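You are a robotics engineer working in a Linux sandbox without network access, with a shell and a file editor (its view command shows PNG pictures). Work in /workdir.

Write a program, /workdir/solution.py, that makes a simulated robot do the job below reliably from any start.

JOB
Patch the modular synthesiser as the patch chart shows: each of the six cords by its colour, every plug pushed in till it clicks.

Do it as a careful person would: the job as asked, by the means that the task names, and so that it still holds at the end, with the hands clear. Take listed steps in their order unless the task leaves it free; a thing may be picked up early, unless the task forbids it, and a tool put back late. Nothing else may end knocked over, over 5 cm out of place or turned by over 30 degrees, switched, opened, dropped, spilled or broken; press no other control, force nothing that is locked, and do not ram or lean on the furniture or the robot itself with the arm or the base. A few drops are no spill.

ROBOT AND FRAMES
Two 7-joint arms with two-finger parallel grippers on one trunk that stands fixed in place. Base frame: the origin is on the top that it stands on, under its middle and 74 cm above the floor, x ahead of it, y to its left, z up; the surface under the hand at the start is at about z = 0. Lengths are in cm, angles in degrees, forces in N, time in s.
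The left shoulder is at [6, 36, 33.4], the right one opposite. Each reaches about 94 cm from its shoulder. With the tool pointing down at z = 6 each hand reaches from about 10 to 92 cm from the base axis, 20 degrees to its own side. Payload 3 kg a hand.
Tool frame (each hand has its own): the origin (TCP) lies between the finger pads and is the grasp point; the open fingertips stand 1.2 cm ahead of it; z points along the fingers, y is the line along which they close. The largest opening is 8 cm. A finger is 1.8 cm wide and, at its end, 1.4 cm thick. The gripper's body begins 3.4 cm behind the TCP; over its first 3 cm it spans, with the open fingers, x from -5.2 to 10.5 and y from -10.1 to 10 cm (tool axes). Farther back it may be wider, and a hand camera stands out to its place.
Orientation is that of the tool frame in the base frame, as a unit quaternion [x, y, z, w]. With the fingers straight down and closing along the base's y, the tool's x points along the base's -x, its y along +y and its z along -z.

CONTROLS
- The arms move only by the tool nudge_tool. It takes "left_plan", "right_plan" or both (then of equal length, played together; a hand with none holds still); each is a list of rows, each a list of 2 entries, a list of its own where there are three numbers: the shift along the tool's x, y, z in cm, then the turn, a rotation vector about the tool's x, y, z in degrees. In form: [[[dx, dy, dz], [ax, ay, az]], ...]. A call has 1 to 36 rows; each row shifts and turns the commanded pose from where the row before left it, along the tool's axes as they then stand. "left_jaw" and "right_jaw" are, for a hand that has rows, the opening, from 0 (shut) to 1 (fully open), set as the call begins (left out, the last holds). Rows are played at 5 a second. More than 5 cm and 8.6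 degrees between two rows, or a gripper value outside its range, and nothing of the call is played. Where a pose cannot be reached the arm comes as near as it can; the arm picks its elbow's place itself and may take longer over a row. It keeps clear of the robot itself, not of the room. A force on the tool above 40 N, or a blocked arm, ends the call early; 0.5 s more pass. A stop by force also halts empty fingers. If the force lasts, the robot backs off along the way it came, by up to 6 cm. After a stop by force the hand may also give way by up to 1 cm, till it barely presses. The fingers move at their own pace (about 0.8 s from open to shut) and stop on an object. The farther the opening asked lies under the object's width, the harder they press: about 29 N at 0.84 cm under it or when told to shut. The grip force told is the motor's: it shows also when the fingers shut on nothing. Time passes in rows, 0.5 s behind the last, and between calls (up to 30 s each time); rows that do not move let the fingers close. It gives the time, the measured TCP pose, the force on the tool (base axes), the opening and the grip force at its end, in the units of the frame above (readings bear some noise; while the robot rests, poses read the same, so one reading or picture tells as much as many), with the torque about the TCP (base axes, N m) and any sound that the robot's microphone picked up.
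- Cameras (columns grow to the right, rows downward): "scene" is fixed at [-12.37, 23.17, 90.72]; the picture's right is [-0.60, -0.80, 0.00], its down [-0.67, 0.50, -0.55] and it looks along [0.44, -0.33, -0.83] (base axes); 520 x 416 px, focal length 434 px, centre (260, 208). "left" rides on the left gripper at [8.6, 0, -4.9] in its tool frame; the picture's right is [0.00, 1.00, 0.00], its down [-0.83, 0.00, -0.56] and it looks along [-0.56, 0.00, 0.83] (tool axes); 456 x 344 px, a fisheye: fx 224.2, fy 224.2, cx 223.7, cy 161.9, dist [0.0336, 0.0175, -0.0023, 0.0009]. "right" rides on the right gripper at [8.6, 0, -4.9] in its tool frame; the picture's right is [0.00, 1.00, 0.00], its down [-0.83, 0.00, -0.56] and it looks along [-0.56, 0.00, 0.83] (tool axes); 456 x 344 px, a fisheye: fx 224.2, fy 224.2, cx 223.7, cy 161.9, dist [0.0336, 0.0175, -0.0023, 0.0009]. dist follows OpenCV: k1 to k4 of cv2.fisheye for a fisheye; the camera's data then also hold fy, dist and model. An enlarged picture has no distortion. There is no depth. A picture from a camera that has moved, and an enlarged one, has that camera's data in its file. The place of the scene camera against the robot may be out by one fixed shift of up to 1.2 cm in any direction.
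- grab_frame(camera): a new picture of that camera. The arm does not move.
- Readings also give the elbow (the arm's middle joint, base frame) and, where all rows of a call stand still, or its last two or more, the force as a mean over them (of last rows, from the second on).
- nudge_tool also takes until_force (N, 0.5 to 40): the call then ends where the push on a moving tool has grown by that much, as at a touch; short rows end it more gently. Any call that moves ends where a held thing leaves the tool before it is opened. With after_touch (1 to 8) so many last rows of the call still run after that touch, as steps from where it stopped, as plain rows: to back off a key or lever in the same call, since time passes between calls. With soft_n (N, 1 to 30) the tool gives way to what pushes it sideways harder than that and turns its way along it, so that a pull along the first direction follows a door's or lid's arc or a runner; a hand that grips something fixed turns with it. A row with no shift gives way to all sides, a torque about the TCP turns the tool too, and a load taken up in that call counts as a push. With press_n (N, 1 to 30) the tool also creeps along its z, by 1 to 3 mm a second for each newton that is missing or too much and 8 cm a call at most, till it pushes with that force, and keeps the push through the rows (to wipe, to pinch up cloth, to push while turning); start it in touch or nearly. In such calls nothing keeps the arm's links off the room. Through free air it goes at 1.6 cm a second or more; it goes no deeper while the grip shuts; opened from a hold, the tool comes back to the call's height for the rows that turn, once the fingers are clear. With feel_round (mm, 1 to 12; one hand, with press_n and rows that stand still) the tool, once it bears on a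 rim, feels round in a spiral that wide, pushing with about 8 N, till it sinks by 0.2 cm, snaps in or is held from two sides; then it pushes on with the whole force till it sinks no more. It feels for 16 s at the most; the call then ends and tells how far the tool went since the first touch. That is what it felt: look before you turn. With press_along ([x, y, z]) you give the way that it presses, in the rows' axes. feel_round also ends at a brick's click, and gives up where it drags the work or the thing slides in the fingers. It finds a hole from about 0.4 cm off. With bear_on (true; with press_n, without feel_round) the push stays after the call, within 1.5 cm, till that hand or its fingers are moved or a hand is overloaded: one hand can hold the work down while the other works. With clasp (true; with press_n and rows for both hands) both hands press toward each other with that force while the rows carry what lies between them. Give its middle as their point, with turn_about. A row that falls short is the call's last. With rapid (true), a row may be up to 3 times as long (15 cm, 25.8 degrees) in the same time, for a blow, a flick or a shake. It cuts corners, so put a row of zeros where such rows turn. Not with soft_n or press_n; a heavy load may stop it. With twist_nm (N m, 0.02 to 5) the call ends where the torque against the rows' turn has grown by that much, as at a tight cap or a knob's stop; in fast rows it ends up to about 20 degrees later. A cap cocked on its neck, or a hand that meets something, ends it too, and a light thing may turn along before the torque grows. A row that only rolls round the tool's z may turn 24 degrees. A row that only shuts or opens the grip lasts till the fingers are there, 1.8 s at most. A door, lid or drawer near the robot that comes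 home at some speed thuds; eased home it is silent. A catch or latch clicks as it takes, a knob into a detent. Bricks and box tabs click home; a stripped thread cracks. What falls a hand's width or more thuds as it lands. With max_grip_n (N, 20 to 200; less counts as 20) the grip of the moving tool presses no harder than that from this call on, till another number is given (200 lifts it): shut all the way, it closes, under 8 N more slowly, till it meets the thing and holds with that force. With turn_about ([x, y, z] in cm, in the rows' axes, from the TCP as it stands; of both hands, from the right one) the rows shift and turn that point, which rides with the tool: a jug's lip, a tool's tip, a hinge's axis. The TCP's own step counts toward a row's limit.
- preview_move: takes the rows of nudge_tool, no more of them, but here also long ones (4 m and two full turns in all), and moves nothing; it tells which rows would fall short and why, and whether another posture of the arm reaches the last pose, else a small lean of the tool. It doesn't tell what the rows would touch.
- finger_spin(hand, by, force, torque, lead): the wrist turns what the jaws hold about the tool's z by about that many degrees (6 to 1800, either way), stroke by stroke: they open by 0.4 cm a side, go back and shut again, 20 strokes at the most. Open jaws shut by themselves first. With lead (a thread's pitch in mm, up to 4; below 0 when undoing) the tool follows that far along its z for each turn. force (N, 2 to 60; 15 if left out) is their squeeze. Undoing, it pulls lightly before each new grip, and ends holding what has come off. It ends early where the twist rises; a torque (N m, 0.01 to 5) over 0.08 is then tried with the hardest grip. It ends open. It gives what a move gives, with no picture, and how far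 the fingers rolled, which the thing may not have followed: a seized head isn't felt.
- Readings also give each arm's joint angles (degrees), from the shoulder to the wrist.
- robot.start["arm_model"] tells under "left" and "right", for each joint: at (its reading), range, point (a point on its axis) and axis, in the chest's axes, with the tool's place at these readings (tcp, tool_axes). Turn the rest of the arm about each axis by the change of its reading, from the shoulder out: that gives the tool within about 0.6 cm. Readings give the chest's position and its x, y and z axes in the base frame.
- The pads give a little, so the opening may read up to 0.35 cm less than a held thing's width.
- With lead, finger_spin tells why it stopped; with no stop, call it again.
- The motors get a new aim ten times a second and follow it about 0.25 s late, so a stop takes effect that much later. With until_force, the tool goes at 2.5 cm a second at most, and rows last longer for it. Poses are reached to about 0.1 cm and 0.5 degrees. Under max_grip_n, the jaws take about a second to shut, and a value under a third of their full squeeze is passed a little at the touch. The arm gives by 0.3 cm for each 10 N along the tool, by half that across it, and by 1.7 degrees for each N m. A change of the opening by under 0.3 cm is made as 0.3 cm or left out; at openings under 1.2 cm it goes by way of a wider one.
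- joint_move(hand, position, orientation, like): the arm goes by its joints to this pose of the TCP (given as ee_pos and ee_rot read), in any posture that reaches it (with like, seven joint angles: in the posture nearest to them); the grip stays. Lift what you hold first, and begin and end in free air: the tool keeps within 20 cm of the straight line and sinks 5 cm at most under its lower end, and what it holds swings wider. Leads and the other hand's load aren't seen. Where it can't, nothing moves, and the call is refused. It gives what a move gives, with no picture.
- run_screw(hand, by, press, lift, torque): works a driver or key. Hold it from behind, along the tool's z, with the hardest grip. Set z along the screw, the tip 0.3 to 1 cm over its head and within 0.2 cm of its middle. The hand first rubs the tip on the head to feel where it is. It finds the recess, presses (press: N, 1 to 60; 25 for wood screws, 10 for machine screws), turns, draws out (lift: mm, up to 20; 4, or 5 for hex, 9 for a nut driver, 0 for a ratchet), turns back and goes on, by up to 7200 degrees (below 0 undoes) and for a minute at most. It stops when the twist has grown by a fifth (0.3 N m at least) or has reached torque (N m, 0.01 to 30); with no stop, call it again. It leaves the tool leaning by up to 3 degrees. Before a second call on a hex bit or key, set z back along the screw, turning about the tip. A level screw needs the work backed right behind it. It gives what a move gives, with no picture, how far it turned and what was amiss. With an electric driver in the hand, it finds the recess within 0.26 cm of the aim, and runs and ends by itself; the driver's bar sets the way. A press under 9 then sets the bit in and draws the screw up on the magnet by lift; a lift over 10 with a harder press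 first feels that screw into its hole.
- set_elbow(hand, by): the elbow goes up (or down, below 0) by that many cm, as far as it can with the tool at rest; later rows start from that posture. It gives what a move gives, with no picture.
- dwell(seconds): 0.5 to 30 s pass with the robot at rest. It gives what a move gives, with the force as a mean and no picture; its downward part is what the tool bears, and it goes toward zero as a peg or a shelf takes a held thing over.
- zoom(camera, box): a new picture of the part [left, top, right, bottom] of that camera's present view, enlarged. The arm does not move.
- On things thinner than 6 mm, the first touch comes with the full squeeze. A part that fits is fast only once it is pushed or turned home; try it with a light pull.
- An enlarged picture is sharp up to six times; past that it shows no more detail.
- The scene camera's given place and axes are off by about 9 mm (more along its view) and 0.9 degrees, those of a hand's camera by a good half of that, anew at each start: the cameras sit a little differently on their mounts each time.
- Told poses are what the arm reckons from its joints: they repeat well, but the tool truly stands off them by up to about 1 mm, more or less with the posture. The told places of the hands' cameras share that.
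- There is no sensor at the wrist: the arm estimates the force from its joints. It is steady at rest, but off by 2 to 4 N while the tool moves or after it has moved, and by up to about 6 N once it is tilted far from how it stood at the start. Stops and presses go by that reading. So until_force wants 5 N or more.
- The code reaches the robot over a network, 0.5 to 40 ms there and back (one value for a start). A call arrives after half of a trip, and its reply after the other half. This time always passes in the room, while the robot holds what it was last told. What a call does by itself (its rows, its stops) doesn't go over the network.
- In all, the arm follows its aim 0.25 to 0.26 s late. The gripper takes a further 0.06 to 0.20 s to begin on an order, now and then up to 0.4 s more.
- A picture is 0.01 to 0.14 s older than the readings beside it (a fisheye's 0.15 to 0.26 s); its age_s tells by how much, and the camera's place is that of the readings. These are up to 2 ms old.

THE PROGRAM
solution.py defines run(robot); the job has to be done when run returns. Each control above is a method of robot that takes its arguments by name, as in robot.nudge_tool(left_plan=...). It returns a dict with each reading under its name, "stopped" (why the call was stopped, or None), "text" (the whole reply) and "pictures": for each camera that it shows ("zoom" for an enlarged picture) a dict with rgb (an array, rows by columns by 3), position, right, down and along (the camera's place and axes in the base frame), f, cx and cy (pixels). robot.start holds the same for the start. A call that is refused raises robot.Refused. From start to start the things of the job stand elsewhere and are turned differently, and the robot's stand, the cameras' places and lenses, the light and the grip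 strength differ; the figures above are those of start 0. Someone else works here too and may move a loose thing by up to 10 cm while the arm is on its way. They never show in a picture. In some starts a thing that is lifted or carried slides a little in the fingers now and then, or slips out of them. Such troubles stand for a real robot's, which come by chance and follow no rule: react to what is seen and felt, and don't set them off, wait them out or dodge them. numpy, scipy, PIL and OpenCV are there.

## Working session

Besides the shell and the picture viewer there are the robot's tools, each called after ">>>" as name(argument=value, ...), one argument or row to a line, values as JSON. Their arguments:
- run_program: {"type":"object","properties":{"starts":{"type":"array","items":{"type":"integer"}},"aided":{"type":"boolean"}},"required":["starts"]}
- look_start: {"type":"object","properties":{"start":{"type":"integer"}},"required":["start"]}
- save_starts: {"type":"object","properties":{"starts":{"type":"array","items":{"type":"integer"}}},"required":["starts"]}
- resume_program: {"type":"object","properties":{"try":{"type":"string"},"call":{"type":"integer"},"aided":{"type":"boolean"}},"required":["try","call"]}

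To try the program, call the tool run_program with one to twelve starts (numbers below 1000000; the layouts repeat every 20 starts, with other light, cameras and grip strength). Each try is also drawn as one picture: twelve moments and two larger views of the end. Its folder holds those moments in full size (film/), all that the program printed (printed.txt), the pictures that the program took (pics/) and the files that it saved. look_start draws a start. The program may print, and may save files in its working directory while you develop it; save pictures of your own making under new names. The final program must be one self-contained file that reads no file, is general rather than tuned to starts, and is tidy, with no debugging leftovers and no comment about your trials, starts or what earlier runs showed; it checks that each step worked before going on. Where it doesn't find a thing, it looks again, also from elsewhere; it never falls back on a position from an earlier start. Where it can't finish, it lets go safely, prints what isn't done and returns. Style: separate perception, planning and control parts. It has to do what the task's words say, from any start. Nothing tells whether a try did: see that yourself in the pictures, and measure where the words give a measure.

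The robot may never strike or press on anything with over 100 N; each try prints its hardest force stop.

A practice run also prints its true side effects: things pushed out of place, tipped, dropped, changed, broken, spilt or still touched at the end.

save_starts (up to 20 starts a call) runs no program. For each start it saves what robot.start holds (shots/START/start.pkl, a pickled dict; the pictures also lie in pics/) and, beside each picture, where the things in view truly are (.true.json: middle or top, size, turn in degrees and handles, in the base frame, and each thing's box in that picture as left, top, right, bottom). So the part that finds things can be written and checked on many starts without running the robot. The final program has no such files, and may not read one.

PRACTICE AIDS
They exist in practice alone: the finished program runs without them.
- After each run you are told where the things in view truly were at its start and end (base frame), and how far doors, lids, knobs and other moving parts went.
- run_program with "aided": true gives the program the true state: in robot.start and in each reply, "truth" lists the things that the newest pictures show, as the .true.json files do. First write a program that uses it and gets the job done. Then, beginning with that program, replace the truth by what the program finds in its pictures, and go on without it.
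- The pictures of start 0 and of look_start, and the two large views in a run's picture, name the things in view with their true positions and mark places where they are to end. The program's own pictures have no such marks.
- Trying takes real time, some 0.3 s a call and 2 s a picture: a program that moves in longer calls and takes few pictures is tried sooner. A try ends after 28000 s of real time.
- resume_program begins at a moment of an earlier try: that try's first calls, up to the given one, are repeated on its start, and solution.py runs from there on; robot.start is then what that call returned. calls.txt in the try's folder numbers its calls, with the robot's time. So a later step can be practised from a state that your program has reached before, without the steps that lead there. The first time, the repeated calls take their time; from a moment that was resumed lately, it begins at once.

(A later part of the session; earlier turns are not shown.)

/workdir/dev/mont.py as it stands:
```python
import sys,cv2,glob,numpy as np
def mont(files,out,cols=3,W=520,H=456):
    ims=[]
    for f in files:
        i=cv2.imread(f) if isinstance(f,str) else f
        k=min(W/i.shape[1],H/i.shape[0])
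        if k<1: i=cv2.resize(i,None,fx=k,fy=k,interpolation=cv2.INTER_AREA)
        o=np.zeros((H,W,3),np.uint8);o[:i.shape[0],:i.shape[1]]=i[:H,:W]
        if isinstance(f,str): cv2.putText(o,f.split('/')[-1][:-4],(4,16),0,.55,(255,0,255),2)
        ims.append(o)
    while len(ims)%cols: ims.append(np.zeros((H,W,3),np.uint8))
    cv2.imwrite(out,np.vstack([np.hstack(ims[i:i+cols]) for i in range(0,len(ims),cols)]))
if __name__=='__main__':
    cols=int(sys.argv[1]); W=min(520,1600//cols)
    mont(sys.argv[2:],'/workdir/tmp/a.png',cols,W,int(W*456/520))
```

```bash
cd /workdir
cmp solution.py dev/final_041.py && cmp solution.py runs/041_start240/solution.py && echo same; cat dev/t34.py | head -40; cd dev; python3 t34.py 041
```

```text
same
# crops of the purple plugs in the last four enlarged pictures (works for final builds)
from dl import *
import json
sol.log=lambda *a:0
def pic(f):
    j=json.load(open(f[:-4]+'.json')); j['rgb']=cv2.imread(f)[...,::-1].copy(); return View(j)
ims=[]
for d in sorted(glob.glob('/workdir/runs/%s_*'%sys.argv[1]),key=lambda d:int(d.split('start')[-1])):
    if len(sys.argv)>2 and d.split('start')[-1] not in sys.argv[2:]: continue
    fs=sorted(glob.glob(d+'/pics/*.png'),key=lambda f:int(os.path.basename(f).split('_')[0]))
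    wide=[f for f in fs if f.endswith(('left.png','right.png')) and not os.path.basename(f).startswith('000')][:2]
    panel=find_panel([pic(f) for f in wide]); V=[pic(f) for f in [f for f in fs if 'zoom' in f][-4:]]
    for jack,vs in (('ENVELOPE OUT',V[:2]),('AMPLIFIER LEVEL',V[2:])):
        for v in vs:
            p=carry(panel,JACKS[jack])+1.2*UP; c=v.project(p); z=100/(3.6*v.focal[0]/length(p-v.eye))
            o=cv2.warpAffine(u8(v.rgb.astype(float)),np.array([[z,0,100-z*c[0]],[0,z,100-z*c[1]]]),(200,200),flags=cv2.INTER_CUBIC)
            cv2.putText(o,d.split('start')[-1]+' '+jack[:3],(2,12),0,.45,(255,255,255),1); ims.append(o)
out(ims,8)Traceback (most recent call last):
  File "/workdir/dev/t34.py", line 10, in <module>
    fs=sorted(glob.glob(d+'/pics/*.png'),key=lambda f:int(os.path.basename(f).split('_')[0]))
  File "/workdir/dev/t34.py", line 10, in <lambda>
    fs=sorted(glob.glob(d+'/pics/*.png'),key=lambda f:int(os.path.basename(f).split('_')[0]))
                                                          ^^
NameError: name 'os' is not defined. Did you forget to import 'os'?
```

View /workdir/tmp/a.png

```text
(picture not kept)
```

```bash
cd /workdir/dev; sed -i 's/^import json$/import json,os/' t34.py; rm -f ../tmp/a.png; python3 t34.py 041; cd ..; head -5 runs/041_start240/calls.txt | cut -c1-250; for d in runs/041_start*; do echo $d snap $(grep -c snap $d/calls.txt) pop $(grep -c "pop" $d/calls.txt) thud $(grep -c thud $d/calls.txt); done
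```

```text
1 1.4 s nudge_tool
2 2.9 s nudge_tool
3 4.9 s joint_move
4 6.3 s joint_move
5 7.3 s dwell
runs/041_start240 snap 0 pop 0 thud 0
runs/041_start241 snap 0 pop 0 thud 0
runs/041_start242 snap 0 pop 0 thud 0
runs/041_start243 snap 0 pop 0 thud 0
runs/041_start244 snap 0 pop 0 thud 0
runs/041_start245 snap 0 pop 0 thud 0
runs/041_start246 snap 0 pop 0 thud 0
runs/041_start247 snap 0 pop 0 thud 0
runs/041_start248 snap 0 pop 0 thud 0
runs/041_start249 snap 0 pop 0 thud 0
runs/041_start250 snap 0 pop 0 thud 0
runs/041_start251 snap 0 pop 0 thud 0
```

View /workdir/tmp/a.png

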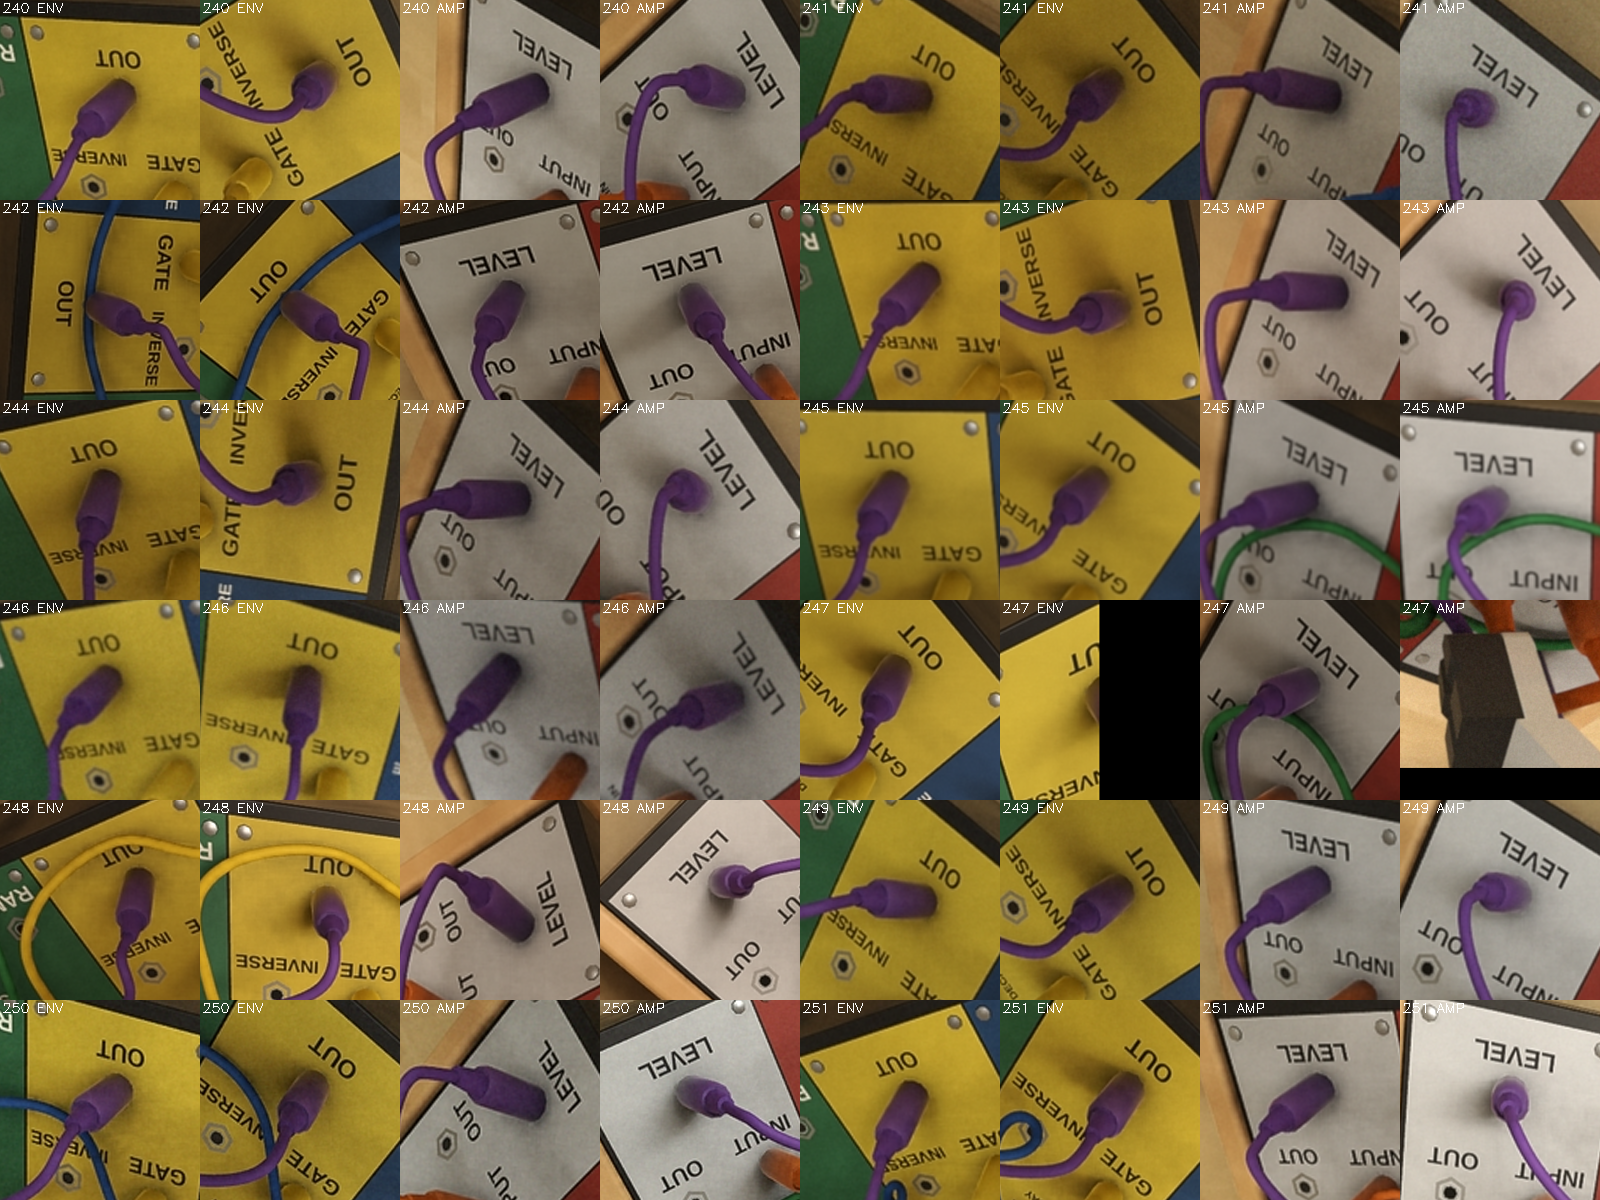

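>>> run_program(
  starts=[252,253,254,255,256,257,258,259],
  aided=false,
)

```text
start 252: the program ran to its end; ended at 1775 s after 961 calls; force stops 1, the hardest at 40 N; side effects: none; picture: runs/042_start252/film.png
truly, at the start (base frame, cm): red patch cord middle [10.7, 10.3, 0.2]; red patch plug middle [12.5, -0.6, 0.6], turned -160.0 degrees; red patch plug middle [16.2, 0.8, 0.6], turned -160.0 degrees; yellow patch cord middle [26.1, 20.7, 0.2]; yellow patch plug middle [24.8, 9.8, 0.6], turned 3.0 degrees; yellow patch plug middle [28.8, 10.0, 0.6], turned 3.0 degrees; blue patch cord middle [38.6, 26.4, 0.2]; blue patch plug middle [35.6, 15.8, 0.6], turned 175.0 degrees; blue patch plug middle [39.6, 15.5, 0.6], turned -6.0 degrees; green patch cord middle [20.8, -53.3, 0.2]; green patch plug middle [20.5, -42.3, 0.6], turned -10.0 degrees; green patch plug middle [24.5, -42.9, 0.6], turned 171.0 degrees; orange patch cord middle [32.1, -58.0, 0.2]; orange patch plug middle [29.7, -47.2, 0.6], turned 2.0 degrees; orange patch plug middle [33.7, -47.1, 0.6], turned 2.0 degrees; purple patch cord middle [49.7, -48.3, 0.2]
truly, at the end (base frame, cm): red patch cord middle [38.6, -1.9, 7.5]; red patch plug middle [32.3, -5.1, 6.2], turned 159.0 degrees; red patch plug middle [32.3, 1.7, 6.2], turned -175.0 degrees; yellow patch cord middle [35.9, -4.7, 9.8]; yellow patch plug middle [32.3, -11.9, 6.2], turned 160.0 degrees; yellow patch plug middle [28.5, -1.7, 6.2], turned -132.0 degrees; blue patch cord middle [33.6, -16.5, 11.1]; blue patch plug middle [28.5, -6.8, 6.2], turned -137.0 degrees; blue patch plug middle [28.5, -27.2, 6.2], turned -17.0 degrees; green patch cord middle [35.8, -23.3, 9.0]; green patch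 plug middle [32.3, -25.5, 6.2], turned -46.0 degrees; green patch plug middle [32.3, -22.1, 6.2], turned -178.0 degrees; orange patch cord middle [37.9, -32.3, 7.7]; orange patch plug middle [32.3, -28.9, 6.2], turned 2.0 degrees; orange patch plug middle [32.3, -32.3, 6.2], turned -93.0 degrees; purple patch cord middle [32.6, -22.3, 11.3]
The purple cord: the fingers closed on something else.
All six cords are patched.

start 253: the program ran to its end; ended at 2002 s after 1041 calls; force stops 0; side effects: none; picture: runs/042_start253/film.png
truly, at the start (base frame, cm): red patch cord middle [8.9, 17.1, 0.2]; red patch plug middle [9.4, 6.2, 0.6], turned -167.0 degrees; red patch plug middle [13.3, 7.0, 0.6], turned -167.0 degrees; yellow patch cord middle [35.0, 17.9, 0.2]; yellow patch plug middle [29.0, 7.9, 0.6], turned -21.0 degrees; yellow patch plug middle [33.3, 7.8, 0.6], turned -25.0 degrees; blue patch cord middle [37.4, 21.8, 0.4]; blue patch plug middle [38.6, 10.5, 0.6], turned 2.0 degrees; blue patch plug middle [42.8, 12.5, 0.6], turned 14.0 degrees; green patch cord middle [18.5, -52.5, 0.2]; green patch plug middle [18.3, -41.5, 0.6], turned -10.0 degrees; green patch plug middle [22.3, -42.1, 0.6], turned 171.0 degrees; orange patch cord middle [27.8, -53.6, 0.2]; orange patch plug middle [27.0, -42.6, 0.6], turned -7.0 degrees; orange patch plug middle [31.0, -43.0, 0.6], turned -7.0 degrees; purple patch cord middle [39.8, -52.1, 0.2]
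truly, at the end (base frame, cm): red patch cord middle [34.0, 3.5, 8.4]; red patch plug middle [32.3, -5.1, 6.2], turned 103.0 degrees; red patch plug middle [32.3, 1.7, 6.2], turned -60.0 degrees; yellow patch cord middle [34.9, -3.5, 8.1]; yellow patch plug middle [32.3, -11.9, 6.2], turned 151.0 degrees; yellow patch plug middle [28.5, -1.7, 6.2], turned 46.0 degrees; blue patch cord middle [33.7, -17.1, 8.7]; blue patch plug middle [28.5, -6.8, 6.2], turned -131.0 degrees; blue patch plug middle [28.5, -27.2, 6.2], turned -13.0 degrees; green patch cord middle [38.0, -23.3, 7.2]; green patch plug middle [32.3, -25.5, 6.2], turned -11.0 degrees; green patch plug middle [32.3, -22.1, 6.2], turned -47.0 degrees; orange patch cord middle [37.9, -33.7, 9.1]; orange patch plug middle [32.3, -28.9, 6.2], turned 3.0 degrees; orange patch plug middle [32.3, -32.3, 6.2], turned -38.0 degrees; purple patch cord middle [30.8, -25.1, 9.6]
All six cords are patched.

start 254: the program ran to its end; ended at 1927 s after 999 calls; force stops 0; side effects: none; picture: runs/042_start254/film.png
truly, at the start (base frame, cm): red patch cord middle [20.7, 52.2, 0.2]; red patch plug middle [19.5, 41.3, 0.6], turned -176.0 degrees; red patch plug middle [23.5, 41.6, 0.6], turned -176.0 degrees; yellow patch cord middle [28.6, 51.7, 0.2]; yellow patch plug middle [27.4, 40.7, 0.6], turned 4.0 degrees; yellow patch plug middle [31.4, 41.0, 0.6], turned 4.0 degrees; blue patch cord middle [39.2, 54.0, 0.2]; blue patch plug middle [37.5, 43.2, 0.6], turned -178.0 degrees; blue patch plug middle [41.5, 43.2, 0.6], turned 1.0 degrees; green patch cord middle [6.2, -17.0, 0.2]; green patch plug middle [9.7, -6.4, 0.6], turned -29.0 degrees; green patch plug middle [13.1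, -8.6, 0.6], turned 161.0 degrees; orange patch cord middle [25.2, -13.0, 0.5]; orange patch plug middle [19.9, -7.4, 0.6], turned -165.0 degrees; orange patch plug middle [15.4, -5.5, 0.8], turned -78.0 degrees; purple patch cord middle [57.3, -23.7, 0.2]
truly, at the end (base frame, cm): red patch cord middle [36.9, 30.6, 8.0]; red patch plug middle [32.3, 31.7, 6.2], turned 43.0 degrees; red patch plug middle [32.3, 24.9, 6.2], turned -18.0 degrees; yellow patch cord middle [35.6, 25.1, 9.6]; yellow patch plug middle [32.3, 18.1, 6.2], turned 139.0 degrees; yellow patch plug middle [28.5, 28.3, 6.2], turned -113.0 degrees; blue patch cord middle [27.7, 15.2, 8.5]; blue patch plug middle [28.5, 23.2, 6.2], turned 5.0 degrees; blue patch plug middle [28.5, 2.8, 6.2], turned 167.0 degrees; green patch cord middle [33.7, 0.2, 7.8]; green patch plug middle [32.3, 7.9, 6.2], turned -74.0 degrees; green patch plug middle [32.3, 4.5, 6.2], turned -48.0 degrees; orange patch cord middle [37.9, -4.4, 8.9]; orange patch plug middle [32.3, -2.3, 6.2], turned -14.0 degrees; orange patch plug middle [32.3, 1.1, 6.2], turned 9.0 degrees; purple patch cord middle [33.0, 5.7, 12.1]
All six cords are patched.

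start 255: the program ran to its end; ended at 1817 s after 943 calls; force stops 1, the hardest at 40 N; side effects: none; picture: runs/042_start255/film.png
truly, at the start (base frame, cm): red patch cord middle [17.5, 20.6, 0.2]; red patch plug middle [11.6, 11.3, 0.6], turned 158.0 degrees; red patch plug middle [15.3, 9.8, 0.6], turned 158.0 degrees; yellow patch cord middle [31.6, 29.0, 0.2]; yellow patch plug middle [30.6, 18.1, 0.6], turned 5.0 degrees; yellow patch plug middle [34.6, 18.4, 0.6], turned 4.0 degrees; blue patch cord middle [50.5, 23.0, 0.2]; blue patch plug middle [42.7, 15.2, 0.6], turned 146.0 degrees; blue patch plug middle [46.0, 12.9, 0.6], turned -35.0 degrees; green patch cord middle [28.1, -52.2, 0.2]; green patch plug middle [21.9, -43.1, 0.6], turned 23.0 degrees; green patch plug middle [25.5, -41.5, 0.6], turned 24.0 degrees; orange patch cord middle [23.8, -40.3, 0.4]; orange patch plug middle [23.5, -29.1, 0.6], turned 24.0 degrees; purple patch cord middle [44.2, -52.1, 0.2]; purple patch plug middle [38.1, -42.9, 0.6], turned 22.0 degrees
truly, at the end (base frame, cm): red patch cord middle [38.2, 3.8, 7.6]; red patch plug middle [32.3, -0.1, 6.2], turned 150.0 degrees; red patch plug middle [32.3, 6.7, 6.2], turned -140.0 degrees; yellow patch cord middle [36.0, -0.9, 8.3]; yellow patch plug middle [32.3, -6.9, 6.2], turned -174.0 degrees; yellow patch plug middle [28.5, 3.3, 6.2], turned -159.0 degrees; blue patch cord middle [33.7, -11.6, 11.3]; blue patch plug middle [28.5, -1.8, 6.2], turned -137.0 degrees; blue patch plug middle [28.5, -22.2, 6.2], turned 29.0 degrees; green patch cord middle [36.6, -23.1, 8.7]; green patch plug middle [32.3, -17.1, 6.2], turned -15.0 degrees; green patch plug middle [32.3, -20.5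, 6.2], turned -54.0 degrees; orange patch cord middle [36.0, -30.4, 10.9]; orange patch plug middle [32.3, -27.3, 6.2], turned 102.0 degrees; orange patch plug middle [32.3, -23.9, 6.2], turned -101.0 degrees; purple patch cord middle [32.4, -18.8, 11.1]
All six cords are patched.

start 256: the program ran to its end; ended at 1790 s after 936 calls; force stops 1, the hardest at 40 N; side effects: none; picture: runs/042_start256/film.png
truly, at the start (base frame, cm): red patch cord middle [13.2, 15.7, 0.2]; red patch plug middle [9.0, 5.6, 0.6], turned 168.0 degrees; red patch plug middle [12.9, 4.7, 0.6], turned 168.0 degrees; yellow patch cord middle [22.8, 8.6, 0.2]; yellow patch plug middle [20.0, -1.8, 0.6], turned -9.0 degrees; yellow patch plug middle [23.9, -2.4, 0.6], turned -10.0 degrees; blue patch cord middle [46.9, 21.0, 0.2]; blue patch plug middle [40.2, 12.2, 0.6], turned 153.0 degrees; blue patch plug middle [43.7, 10.4, 0.6], turned -27.0 degrees; green patch cord middle [22.7, -55.8, 0.2]; green patch plug middle [20.1, -45.2, 0.6], turned 3.0 degrees; green patch plug middle [24.1, -44.9, 0.6], turned -177.0 degrees; orange patch cord middle [32.7, -59.5, 0.2]; orange patch plug middle [30.0, -48.8, 0.6], turned 3.0 degrees; orange patch plug middle [34.0, -48.6, 0.6], turned 4.0 degrees; purple patch cord middle [48.7, -54.8, 0.2]
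truly, at the end (base frame, cm): red patch cord middle [37.9, -1.8, 7.4]; red patch plug middle [32.3, 1.7, 6.2], turned 45.0 degrees; red patch plug middle [32.3, -5.1, 6.2], turned -63.0 degrees; yellow patch cord middle [36.1, -5.9, 7.8]; yellow patch plug middle [32.3, -11.9, 6.2], turned 173.0 degrees; yellow patch plug middle [28.5, -1.7, 6.2], turned -147.0 degrees; blue patch cord middle [33.6, -16.4, 10.2]; blue patch plug middle [28.5, -6.8, 6.2], turned -144.0 degrees; blue patch plug middle [28.5, -27.2, 6.2], turned 11.0 degrees; green patch cord middle [35.9, -28.8, 8.7]; green patch plug middle [32.3, -22.1, 6.2], turned -64.0 degrees; green patch plug middle [32.3, -25.5, 6.2], turned -55.0 degrees; orange patch cord middle [38.2, -30.9, 8.4]; orange patch plug middle [32.3, -28.9, 6.2], turned 26.0 degrees; orange patch plug middle [32.3, -32.3, 6.2], turned 121.0 degrees; purple patch cord middle [33.6, -23.9, 10.5]
The orange cord: something is in the way of the fingers.
All six cords are patched.

start 257: the program ran to its end; ended at 2260 s after 1139 calls; force stops 0; side effects: none; picture: runs/042_start257/film.png
truly, at the start (base frame, cm): red patch plug middle [13.5, 6.4, 0.6], turned -170.0 degrees; yellow patch cord middle [24.4, 19.8, 0.2]; yellow patch plug middle [25.7, 8.9, 0.6], turned 17.0 degrees; yellow patch plug middle [29.5, 10.0, 0.6], turned 16.0 degrees; blue patch cord middle [39.0, 24.0, 0.2]; blue patch plug middle [41.8, 13.4, 0.6], turned -154.0 degrees; blue patch plug middle [45.4, 15.1, 0.6], turned 25.0 degrees; green patch cord middle [20.6, -51.5, 0.2]; green patch plug middle [21.2, -40.5, 0.6], turned -172.0 degrees; orange patch cord middle [33.5, -59.2, 0.2]; orange patch plug middle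 [30.5, -48.6, 0.6], turned 5.0 degrees; orange patch plug middle [34.4, -48.2, 0.6], turned 5.0 degrees; purple patch cord middle [48.9, -49.7, 0.2]; purple patch plug middle [46.3, -39.0, 0.6], turned 3.0 degrees; purple patch plug middle [50.3, -38.8, 0.6], turned 3.0 degrees; modular synthesiser gain knob middle [36.2, -34.0, 5.8], turned to 135.0 degrees (shut 0.0, open 270.0)
truly, at the end (base frame, cm): red patch cord middle [37.6, -1.8, 7.3]; red patch plug middle [32.3, 1.7, 6.2], turned 124.0 degrees; red patch plug middle [32.3, -5.1, 6.2], turned 121.0 degrees; yellow patch cord middle [35.4, -3.2, 8.3]; yellow patch plug middle [28.5, -1.7, 6.2], turned -145.0 degrees; yellow patch plug middle [32.3, -11.9, 6.2], turned -58.0 degrees; blue patch cord middle [33.8, -16.8, 10.3]; blue patch plug middle [28.5, -6.8, 6.2], turned -147.0 degrees; blue patch plug middle [28.5, -27.2, 6.2], turned -5.0 degrees; green patch cord middle [35.1, -24.9, 7.0]; green patch plug middle [32.3, -25.5, 6.2], turned -55.0 degrees; green patch plug middle [32.3, -22.1, 6.2], turned 108.0 degrees; orange patch cord middle [35.3, -36.3, 9.1]; orange patch plug middle [32.3, -28.9, 6.2], turned 5.0 degrees; orange patch plug middle [32.3, -32.3, 6.2], turned -45.0 degrees; purple patch cord middle [31.9, -23.6, 9.8]
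truly, parts that move: modular synthesiser gain knob turns from 0 (shut) to 270 (open) degrees: 135 at the start, 135 to 135 on the way, 135 at the end; modular synthesiser cutoff knob turns from 0 (shut) to 270 (open) degrees: 135 at the start, 135 to 135 on the way, 135 at the end
The green cord: the plug does not click.
The green cord: the fingers closed on something else.
The red cord: its loose end does not come to lie well.
Checking FILTER SWEEP: the left hand fell short (stopped in row 7 (left hand): the force on the tool changed by as much as was asked; the commanded pose now lies on the row's line, as far along as the tool got).
All six cords are patched.

start 258: the program ran to its end; ended at 1848 s after 982 calls; force stops 0; side effects: none; picture: runs/042_start258/film.png
truly, at the start (base frame, cm): red patch cord middle [22.7, 19.8, 0.2]; red patch plug middle [15.7, 11.4, 0.6], turned 151.0 degrees; red patch plug middle [19.1, 9.4, 0.6], turned 150.0 degrees; yellow patch cord middle [31.2, 29.1, 0.2]; yellow patch plug middle [28.0, 18.6, 0.6], turned -6.0 degrees; yellow patch plug middle [32.0, 18.1, 0.6], turned -7.0 degrees; blue patch cord middle [47.2, 33.6, 0.2]; blue patch plug middle [41.1, 24.5, 0.6], turned 157.0 degrees; blue patch plug middle [44.7, 22.9, 0.6], turned -24.0 degrees; green patch cord middle [23.6, -47.5, 0.2]; green patch plug middle [17.4, -38.4, 0.6], turned 24.0 degrees; green patch plug middle [21.0, -36.8, 0.6], turned -155.0 degrees; orange patch cord middle [35.4, -42.3, 0.2]; orange patch plug middle [27.9, -34.3, 0.6], turned 33.0 degrees; orange patch plug middle [31.3, -32.1, 0.6], turned 32.0 degrees; purple patch cord middle [40.2, -47.8, 0.4]
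truly, at the end (base frame, cm): red patch cord middle [32.1, 7.9, 12.2]; red patch plug middle [32.3, 4.9, 6.2], turned 140.0 degrees; red patch plug middle [32.3, 11.7, 6.2], turned 135.0 degrees; yellow patch cord middle [36.4, 5.7, 9.7]; yellow patch plug middle [28.5, 8.3, 6.2], turned -98.0 degrees; yellow patch plug middle [32.3, -1.9, 6.2], turned -4.0 degrees; blue patch cord middle [31.9, -4.1, 12.2]; blue patch plug middle [28.5, 3.2, 6.2], turned -135.0 degrees; blue patch plug middle [28.5, -17.2, 6.2], turned -122.0 degrees; green patch cord middle [36.0, -18.1, 7.9]; green patch plug middle [32.3, -12.1, 6.3], turned 25.0 degrees; green patch plug middle [32.3, -15.5, 6.2], turned -71.0 degrees; orange patch cord middle [37.2, -24.7, 7.8]; orange patch plug middle [32.3, -22.3, 6.2], turned -27.0 degrees; orange patch plug middle [32.3, -18.9, 6.2], turned 168.0 degrees; purple patch cord middle [32.5, -13.6, 11.0]
The green cord: there is no room for the hand where it lies.
The orange cord: something is in the way of the fingers.
The orange cord: the fingers closed on something else.
The yellow cord: something is in the way of the fingers.
All six cords are patched.

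start 259: the program ran to its end; ended at 2226 s after 1138 calls; force stops 0; side effects: none; picture: runs/042_start259/film.png
truly, at the start (base frame, cm): red patch cord middle [23.6, 35.3, 0.2]; red patch plug middle [18.9, 25.3, 0.6], turned -17.0 degrees; red patch plug middle [22.8, 24.3, 0.6], turned 165.0 degrees; yellow patch cord middle [25.4, 28.6, 0.4]; yellow patch plug middle [25.0, 17.3, 0.6], turned -159.0 degrees; yellow patch plug middle [28.7, 18.8, 0.6], turned -159.0 degrees; blue patch cord middle [46.2, 29.1, 0.2]; blue patch plug middle [41.7, 19.0, 0.6], turned 166.0 degrees; blue patch plug middle [45.6, 18.1, 0.6], turned -14.0 degrees; green patch cord middle [21.5, -37.5, 0.2]; green patch plug middle [16.9, -27.4, 0.6], turned -165.0 degrees; green patch plug middle [20.9, -26.7, 0.6], turned 12.0 degrees; orange patch cord middle [23.8, -47.5, 0.2]; orange patch plug middle [29.4, -38.0, 0.6], turned 145.0 degrees; orange patch plug middle [31.7, -40.1, 0.6], turned -39.0 degrees; purple patch cord middle [53.1, -44.1, 0.2]
truly, at the end (base frame, cm): red patch cord middle [34.6, 13.6, 7.7]; red patch plug middle [32.3, 4.9, 6.2], turned -121.0 degrees; red patch plug middle [32.3, 11.7, 6.2], turned -111.0 degrees; yellow patch cord middle [35.0, 6.6, 8.2]; yellow patch plug middle [32.3, -1.9, 6.2], turned 79.0 degrees; yellow patch plug middle [28.5, 8.3, 6.2], turned 13.0 degrees; blue patch cord middle [31.6, -7.9, 8.0]; blue patch plug middle [28.5, -17.2, 6.2], turned -7.0 degrees; blue patch plug middle [28.5, 3.2, 6.2], turned -127.0 degrees; green patch cord middle [36.3, -16.5, 6.9]; green patch plug middle [32.3, -15.5, 6.2], turned 172.0 degrees; green patch plug middle [32.3, -12.1, 6.2], turned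 99.0 degrees; orange patch cord middle [37.6, -23.5, 7.2]; orange patch plug middle [32.3, -18.9, 6.2], turned 2.0 degrees; orange patch plug middle [32.3, -22.3, 6.2], turned 9.0 degrees; purple patch cord middle [32.7, -14.4, 9.0]
The green cord: its loose end does not come to lie well.
The purple cord: the fingers closed on something else.
The purple cord: something is in the way of the fingers.
All six cords are patched.
```

```bash
cd /workdir
cmp solution.py dev/final_041.py && cmp solution.py runs/042_start259/solution.py && echo same; grep -c "DBG\|truth\|pickle" solution.py
for d in runs/041_start* runs/042_start*; do echo -n "${d##*start}:$(grep -vc 'All six' $d/printed.txt) "; done; echo
cd dev; rm -f ../tmp/a.png; python3 t34.py 042
```

```text
same
0
240:0 241:2 242:0 243:0 244:0 245:2 246:1 247:0 248:1 249:0 250:0 251:1 252:1 253:0 254:0 255:0 256:1 257:4 258:4 259:3 
```

View /workdir/tmp/a.png

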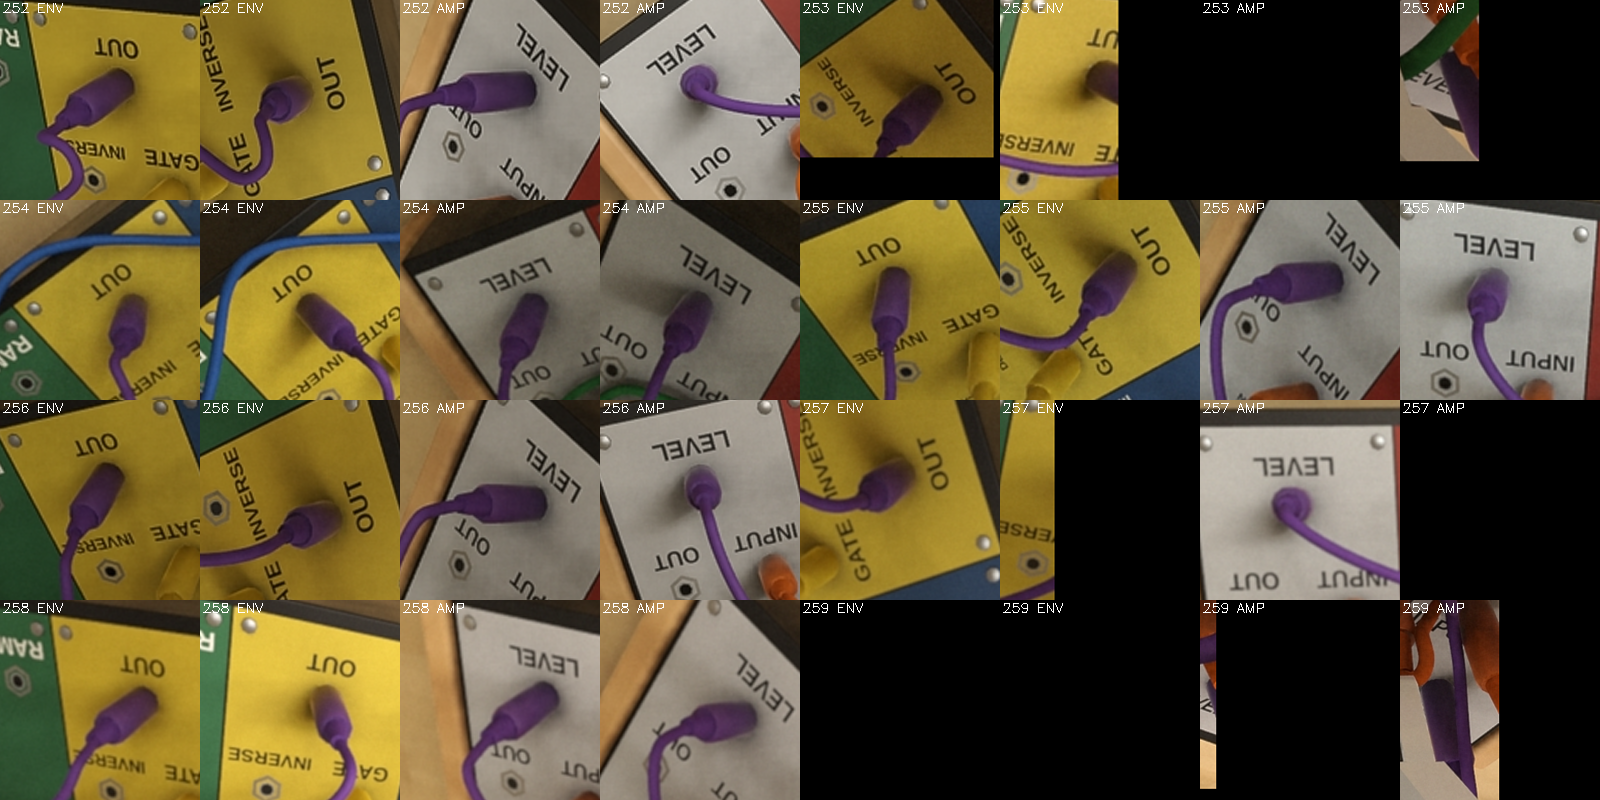

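View /workdir/runs/042_start257/film.png

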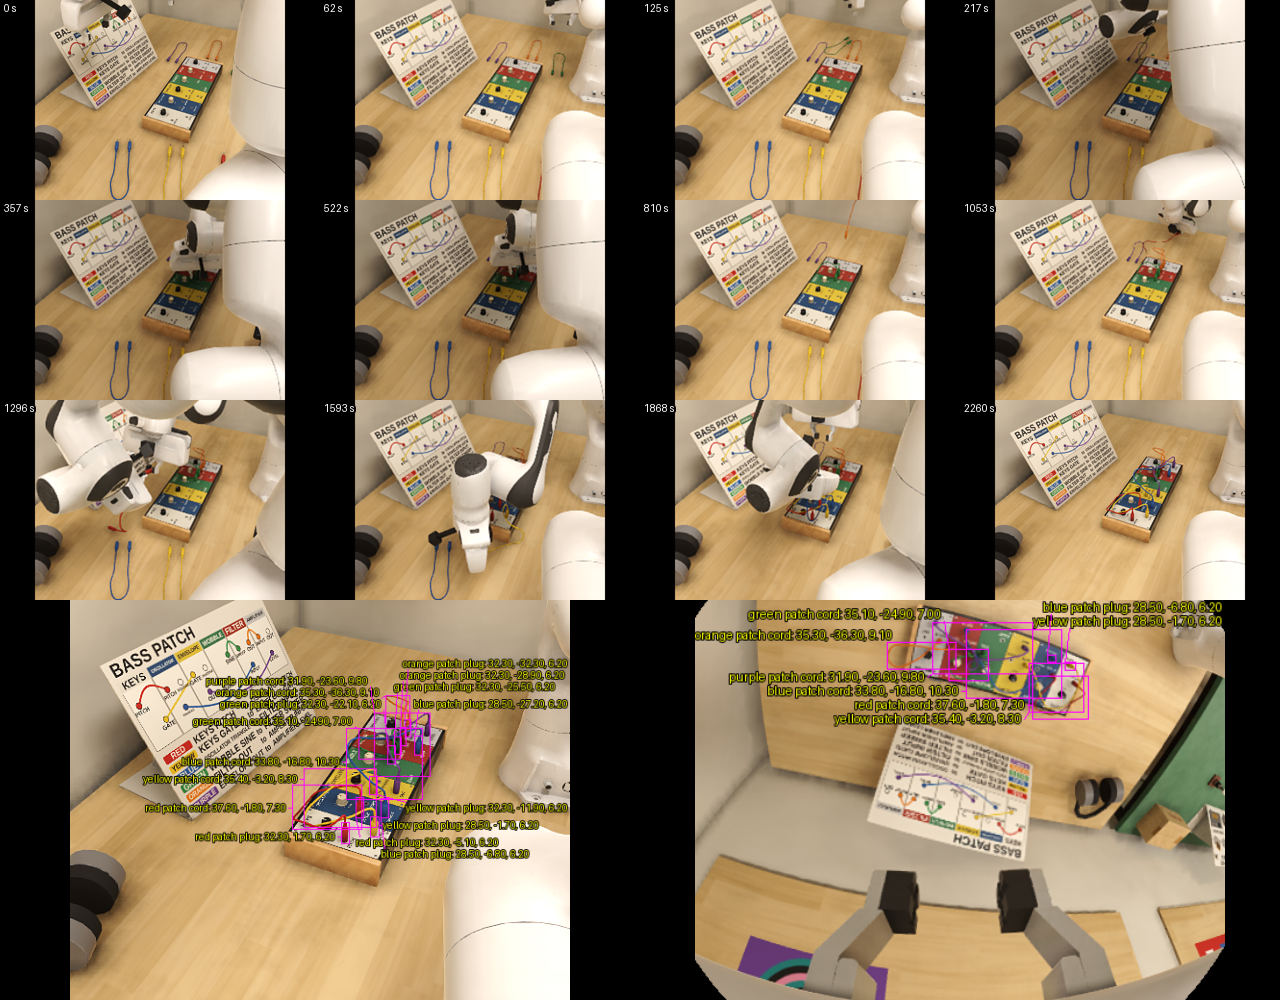

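```bash
cd /workdir/dev; rm -f ../tmp/a.png; python3 - <<'E'
import glob,os,cv2
from mont import mont
ims=[]
for s in (253,259):
    fs=sorted(glob.glob(f'/workdir/runs/042_start{s}/pics/*zoom*.png'),key=lambda f:int(os.path.basename(f).split('_')[0]))[-10:]
    for f in fs:
        o=cv2.resize(cv2.imread(f),(320,320),interpolation=cv2.INTER_AREA); cv2.putText(o,f'{s} {os.path.basename(f)[:4]}',(2,16),0,.6,(255,0,255),2); ims.append(o)
mont(ims,'/workdir/tmp/a.png',5,320,320)
E
```

```text
(no output)
```

View /workdir/tmp/a.png

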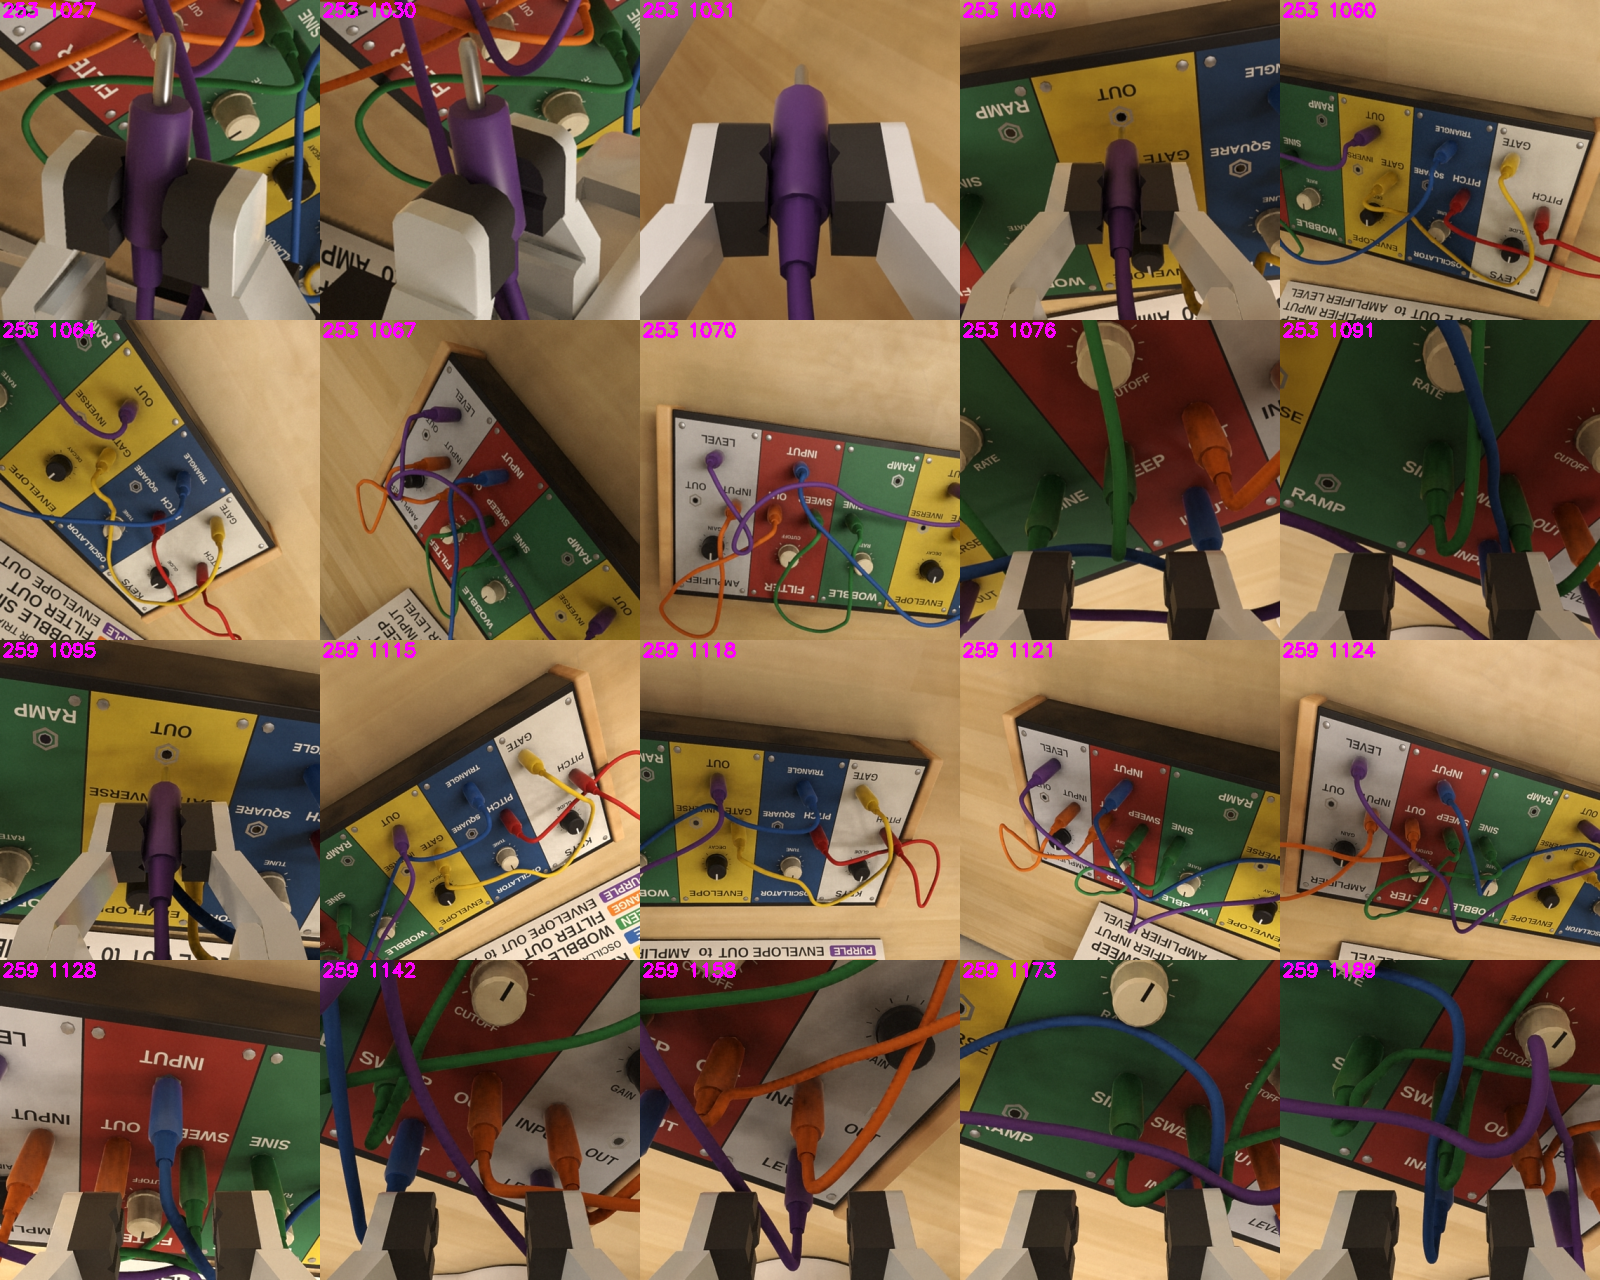

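View /workdir/runs/042_start259/film.png

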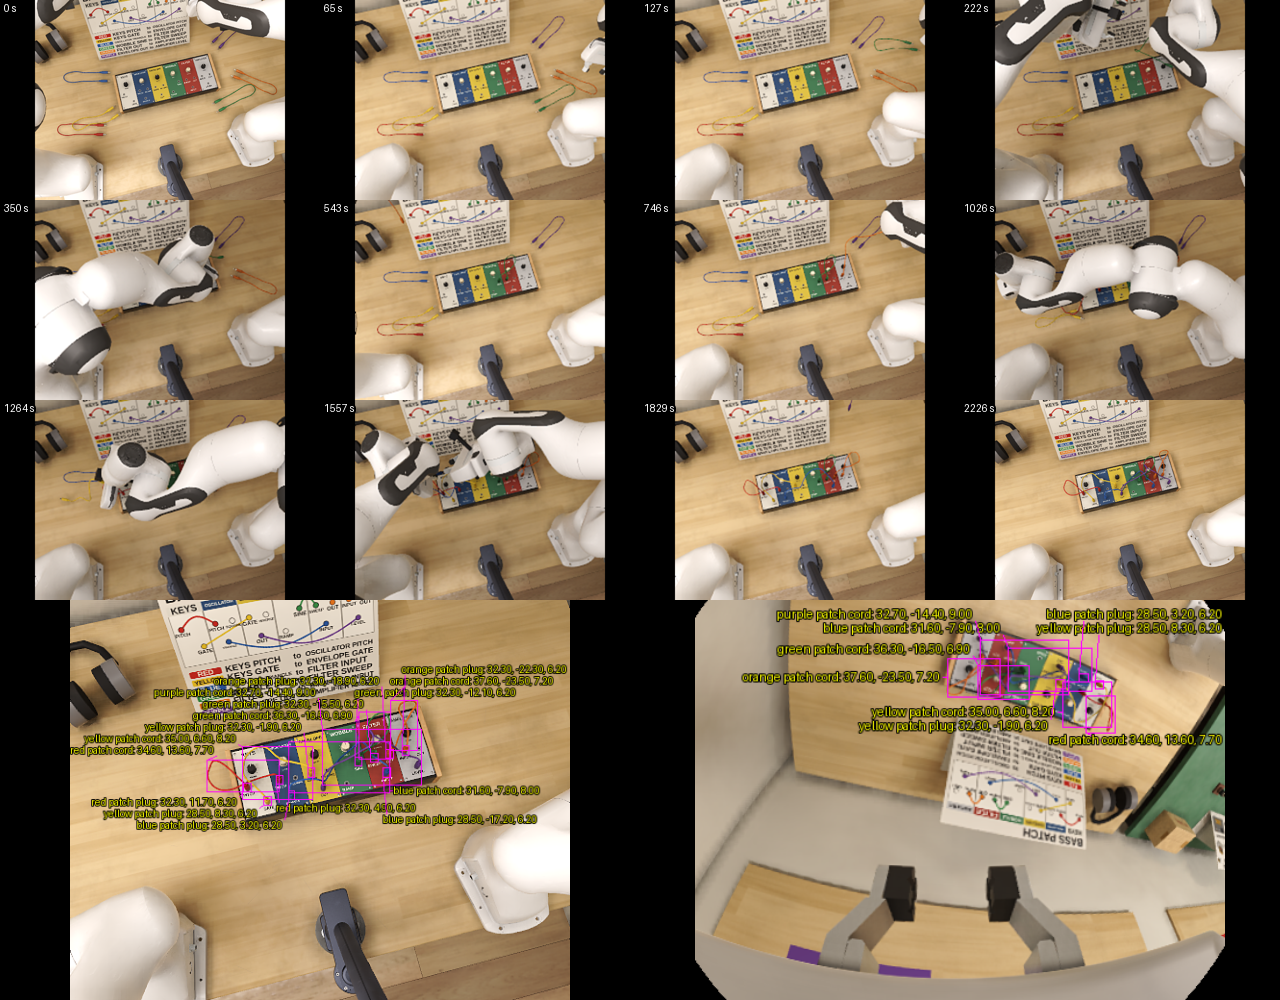

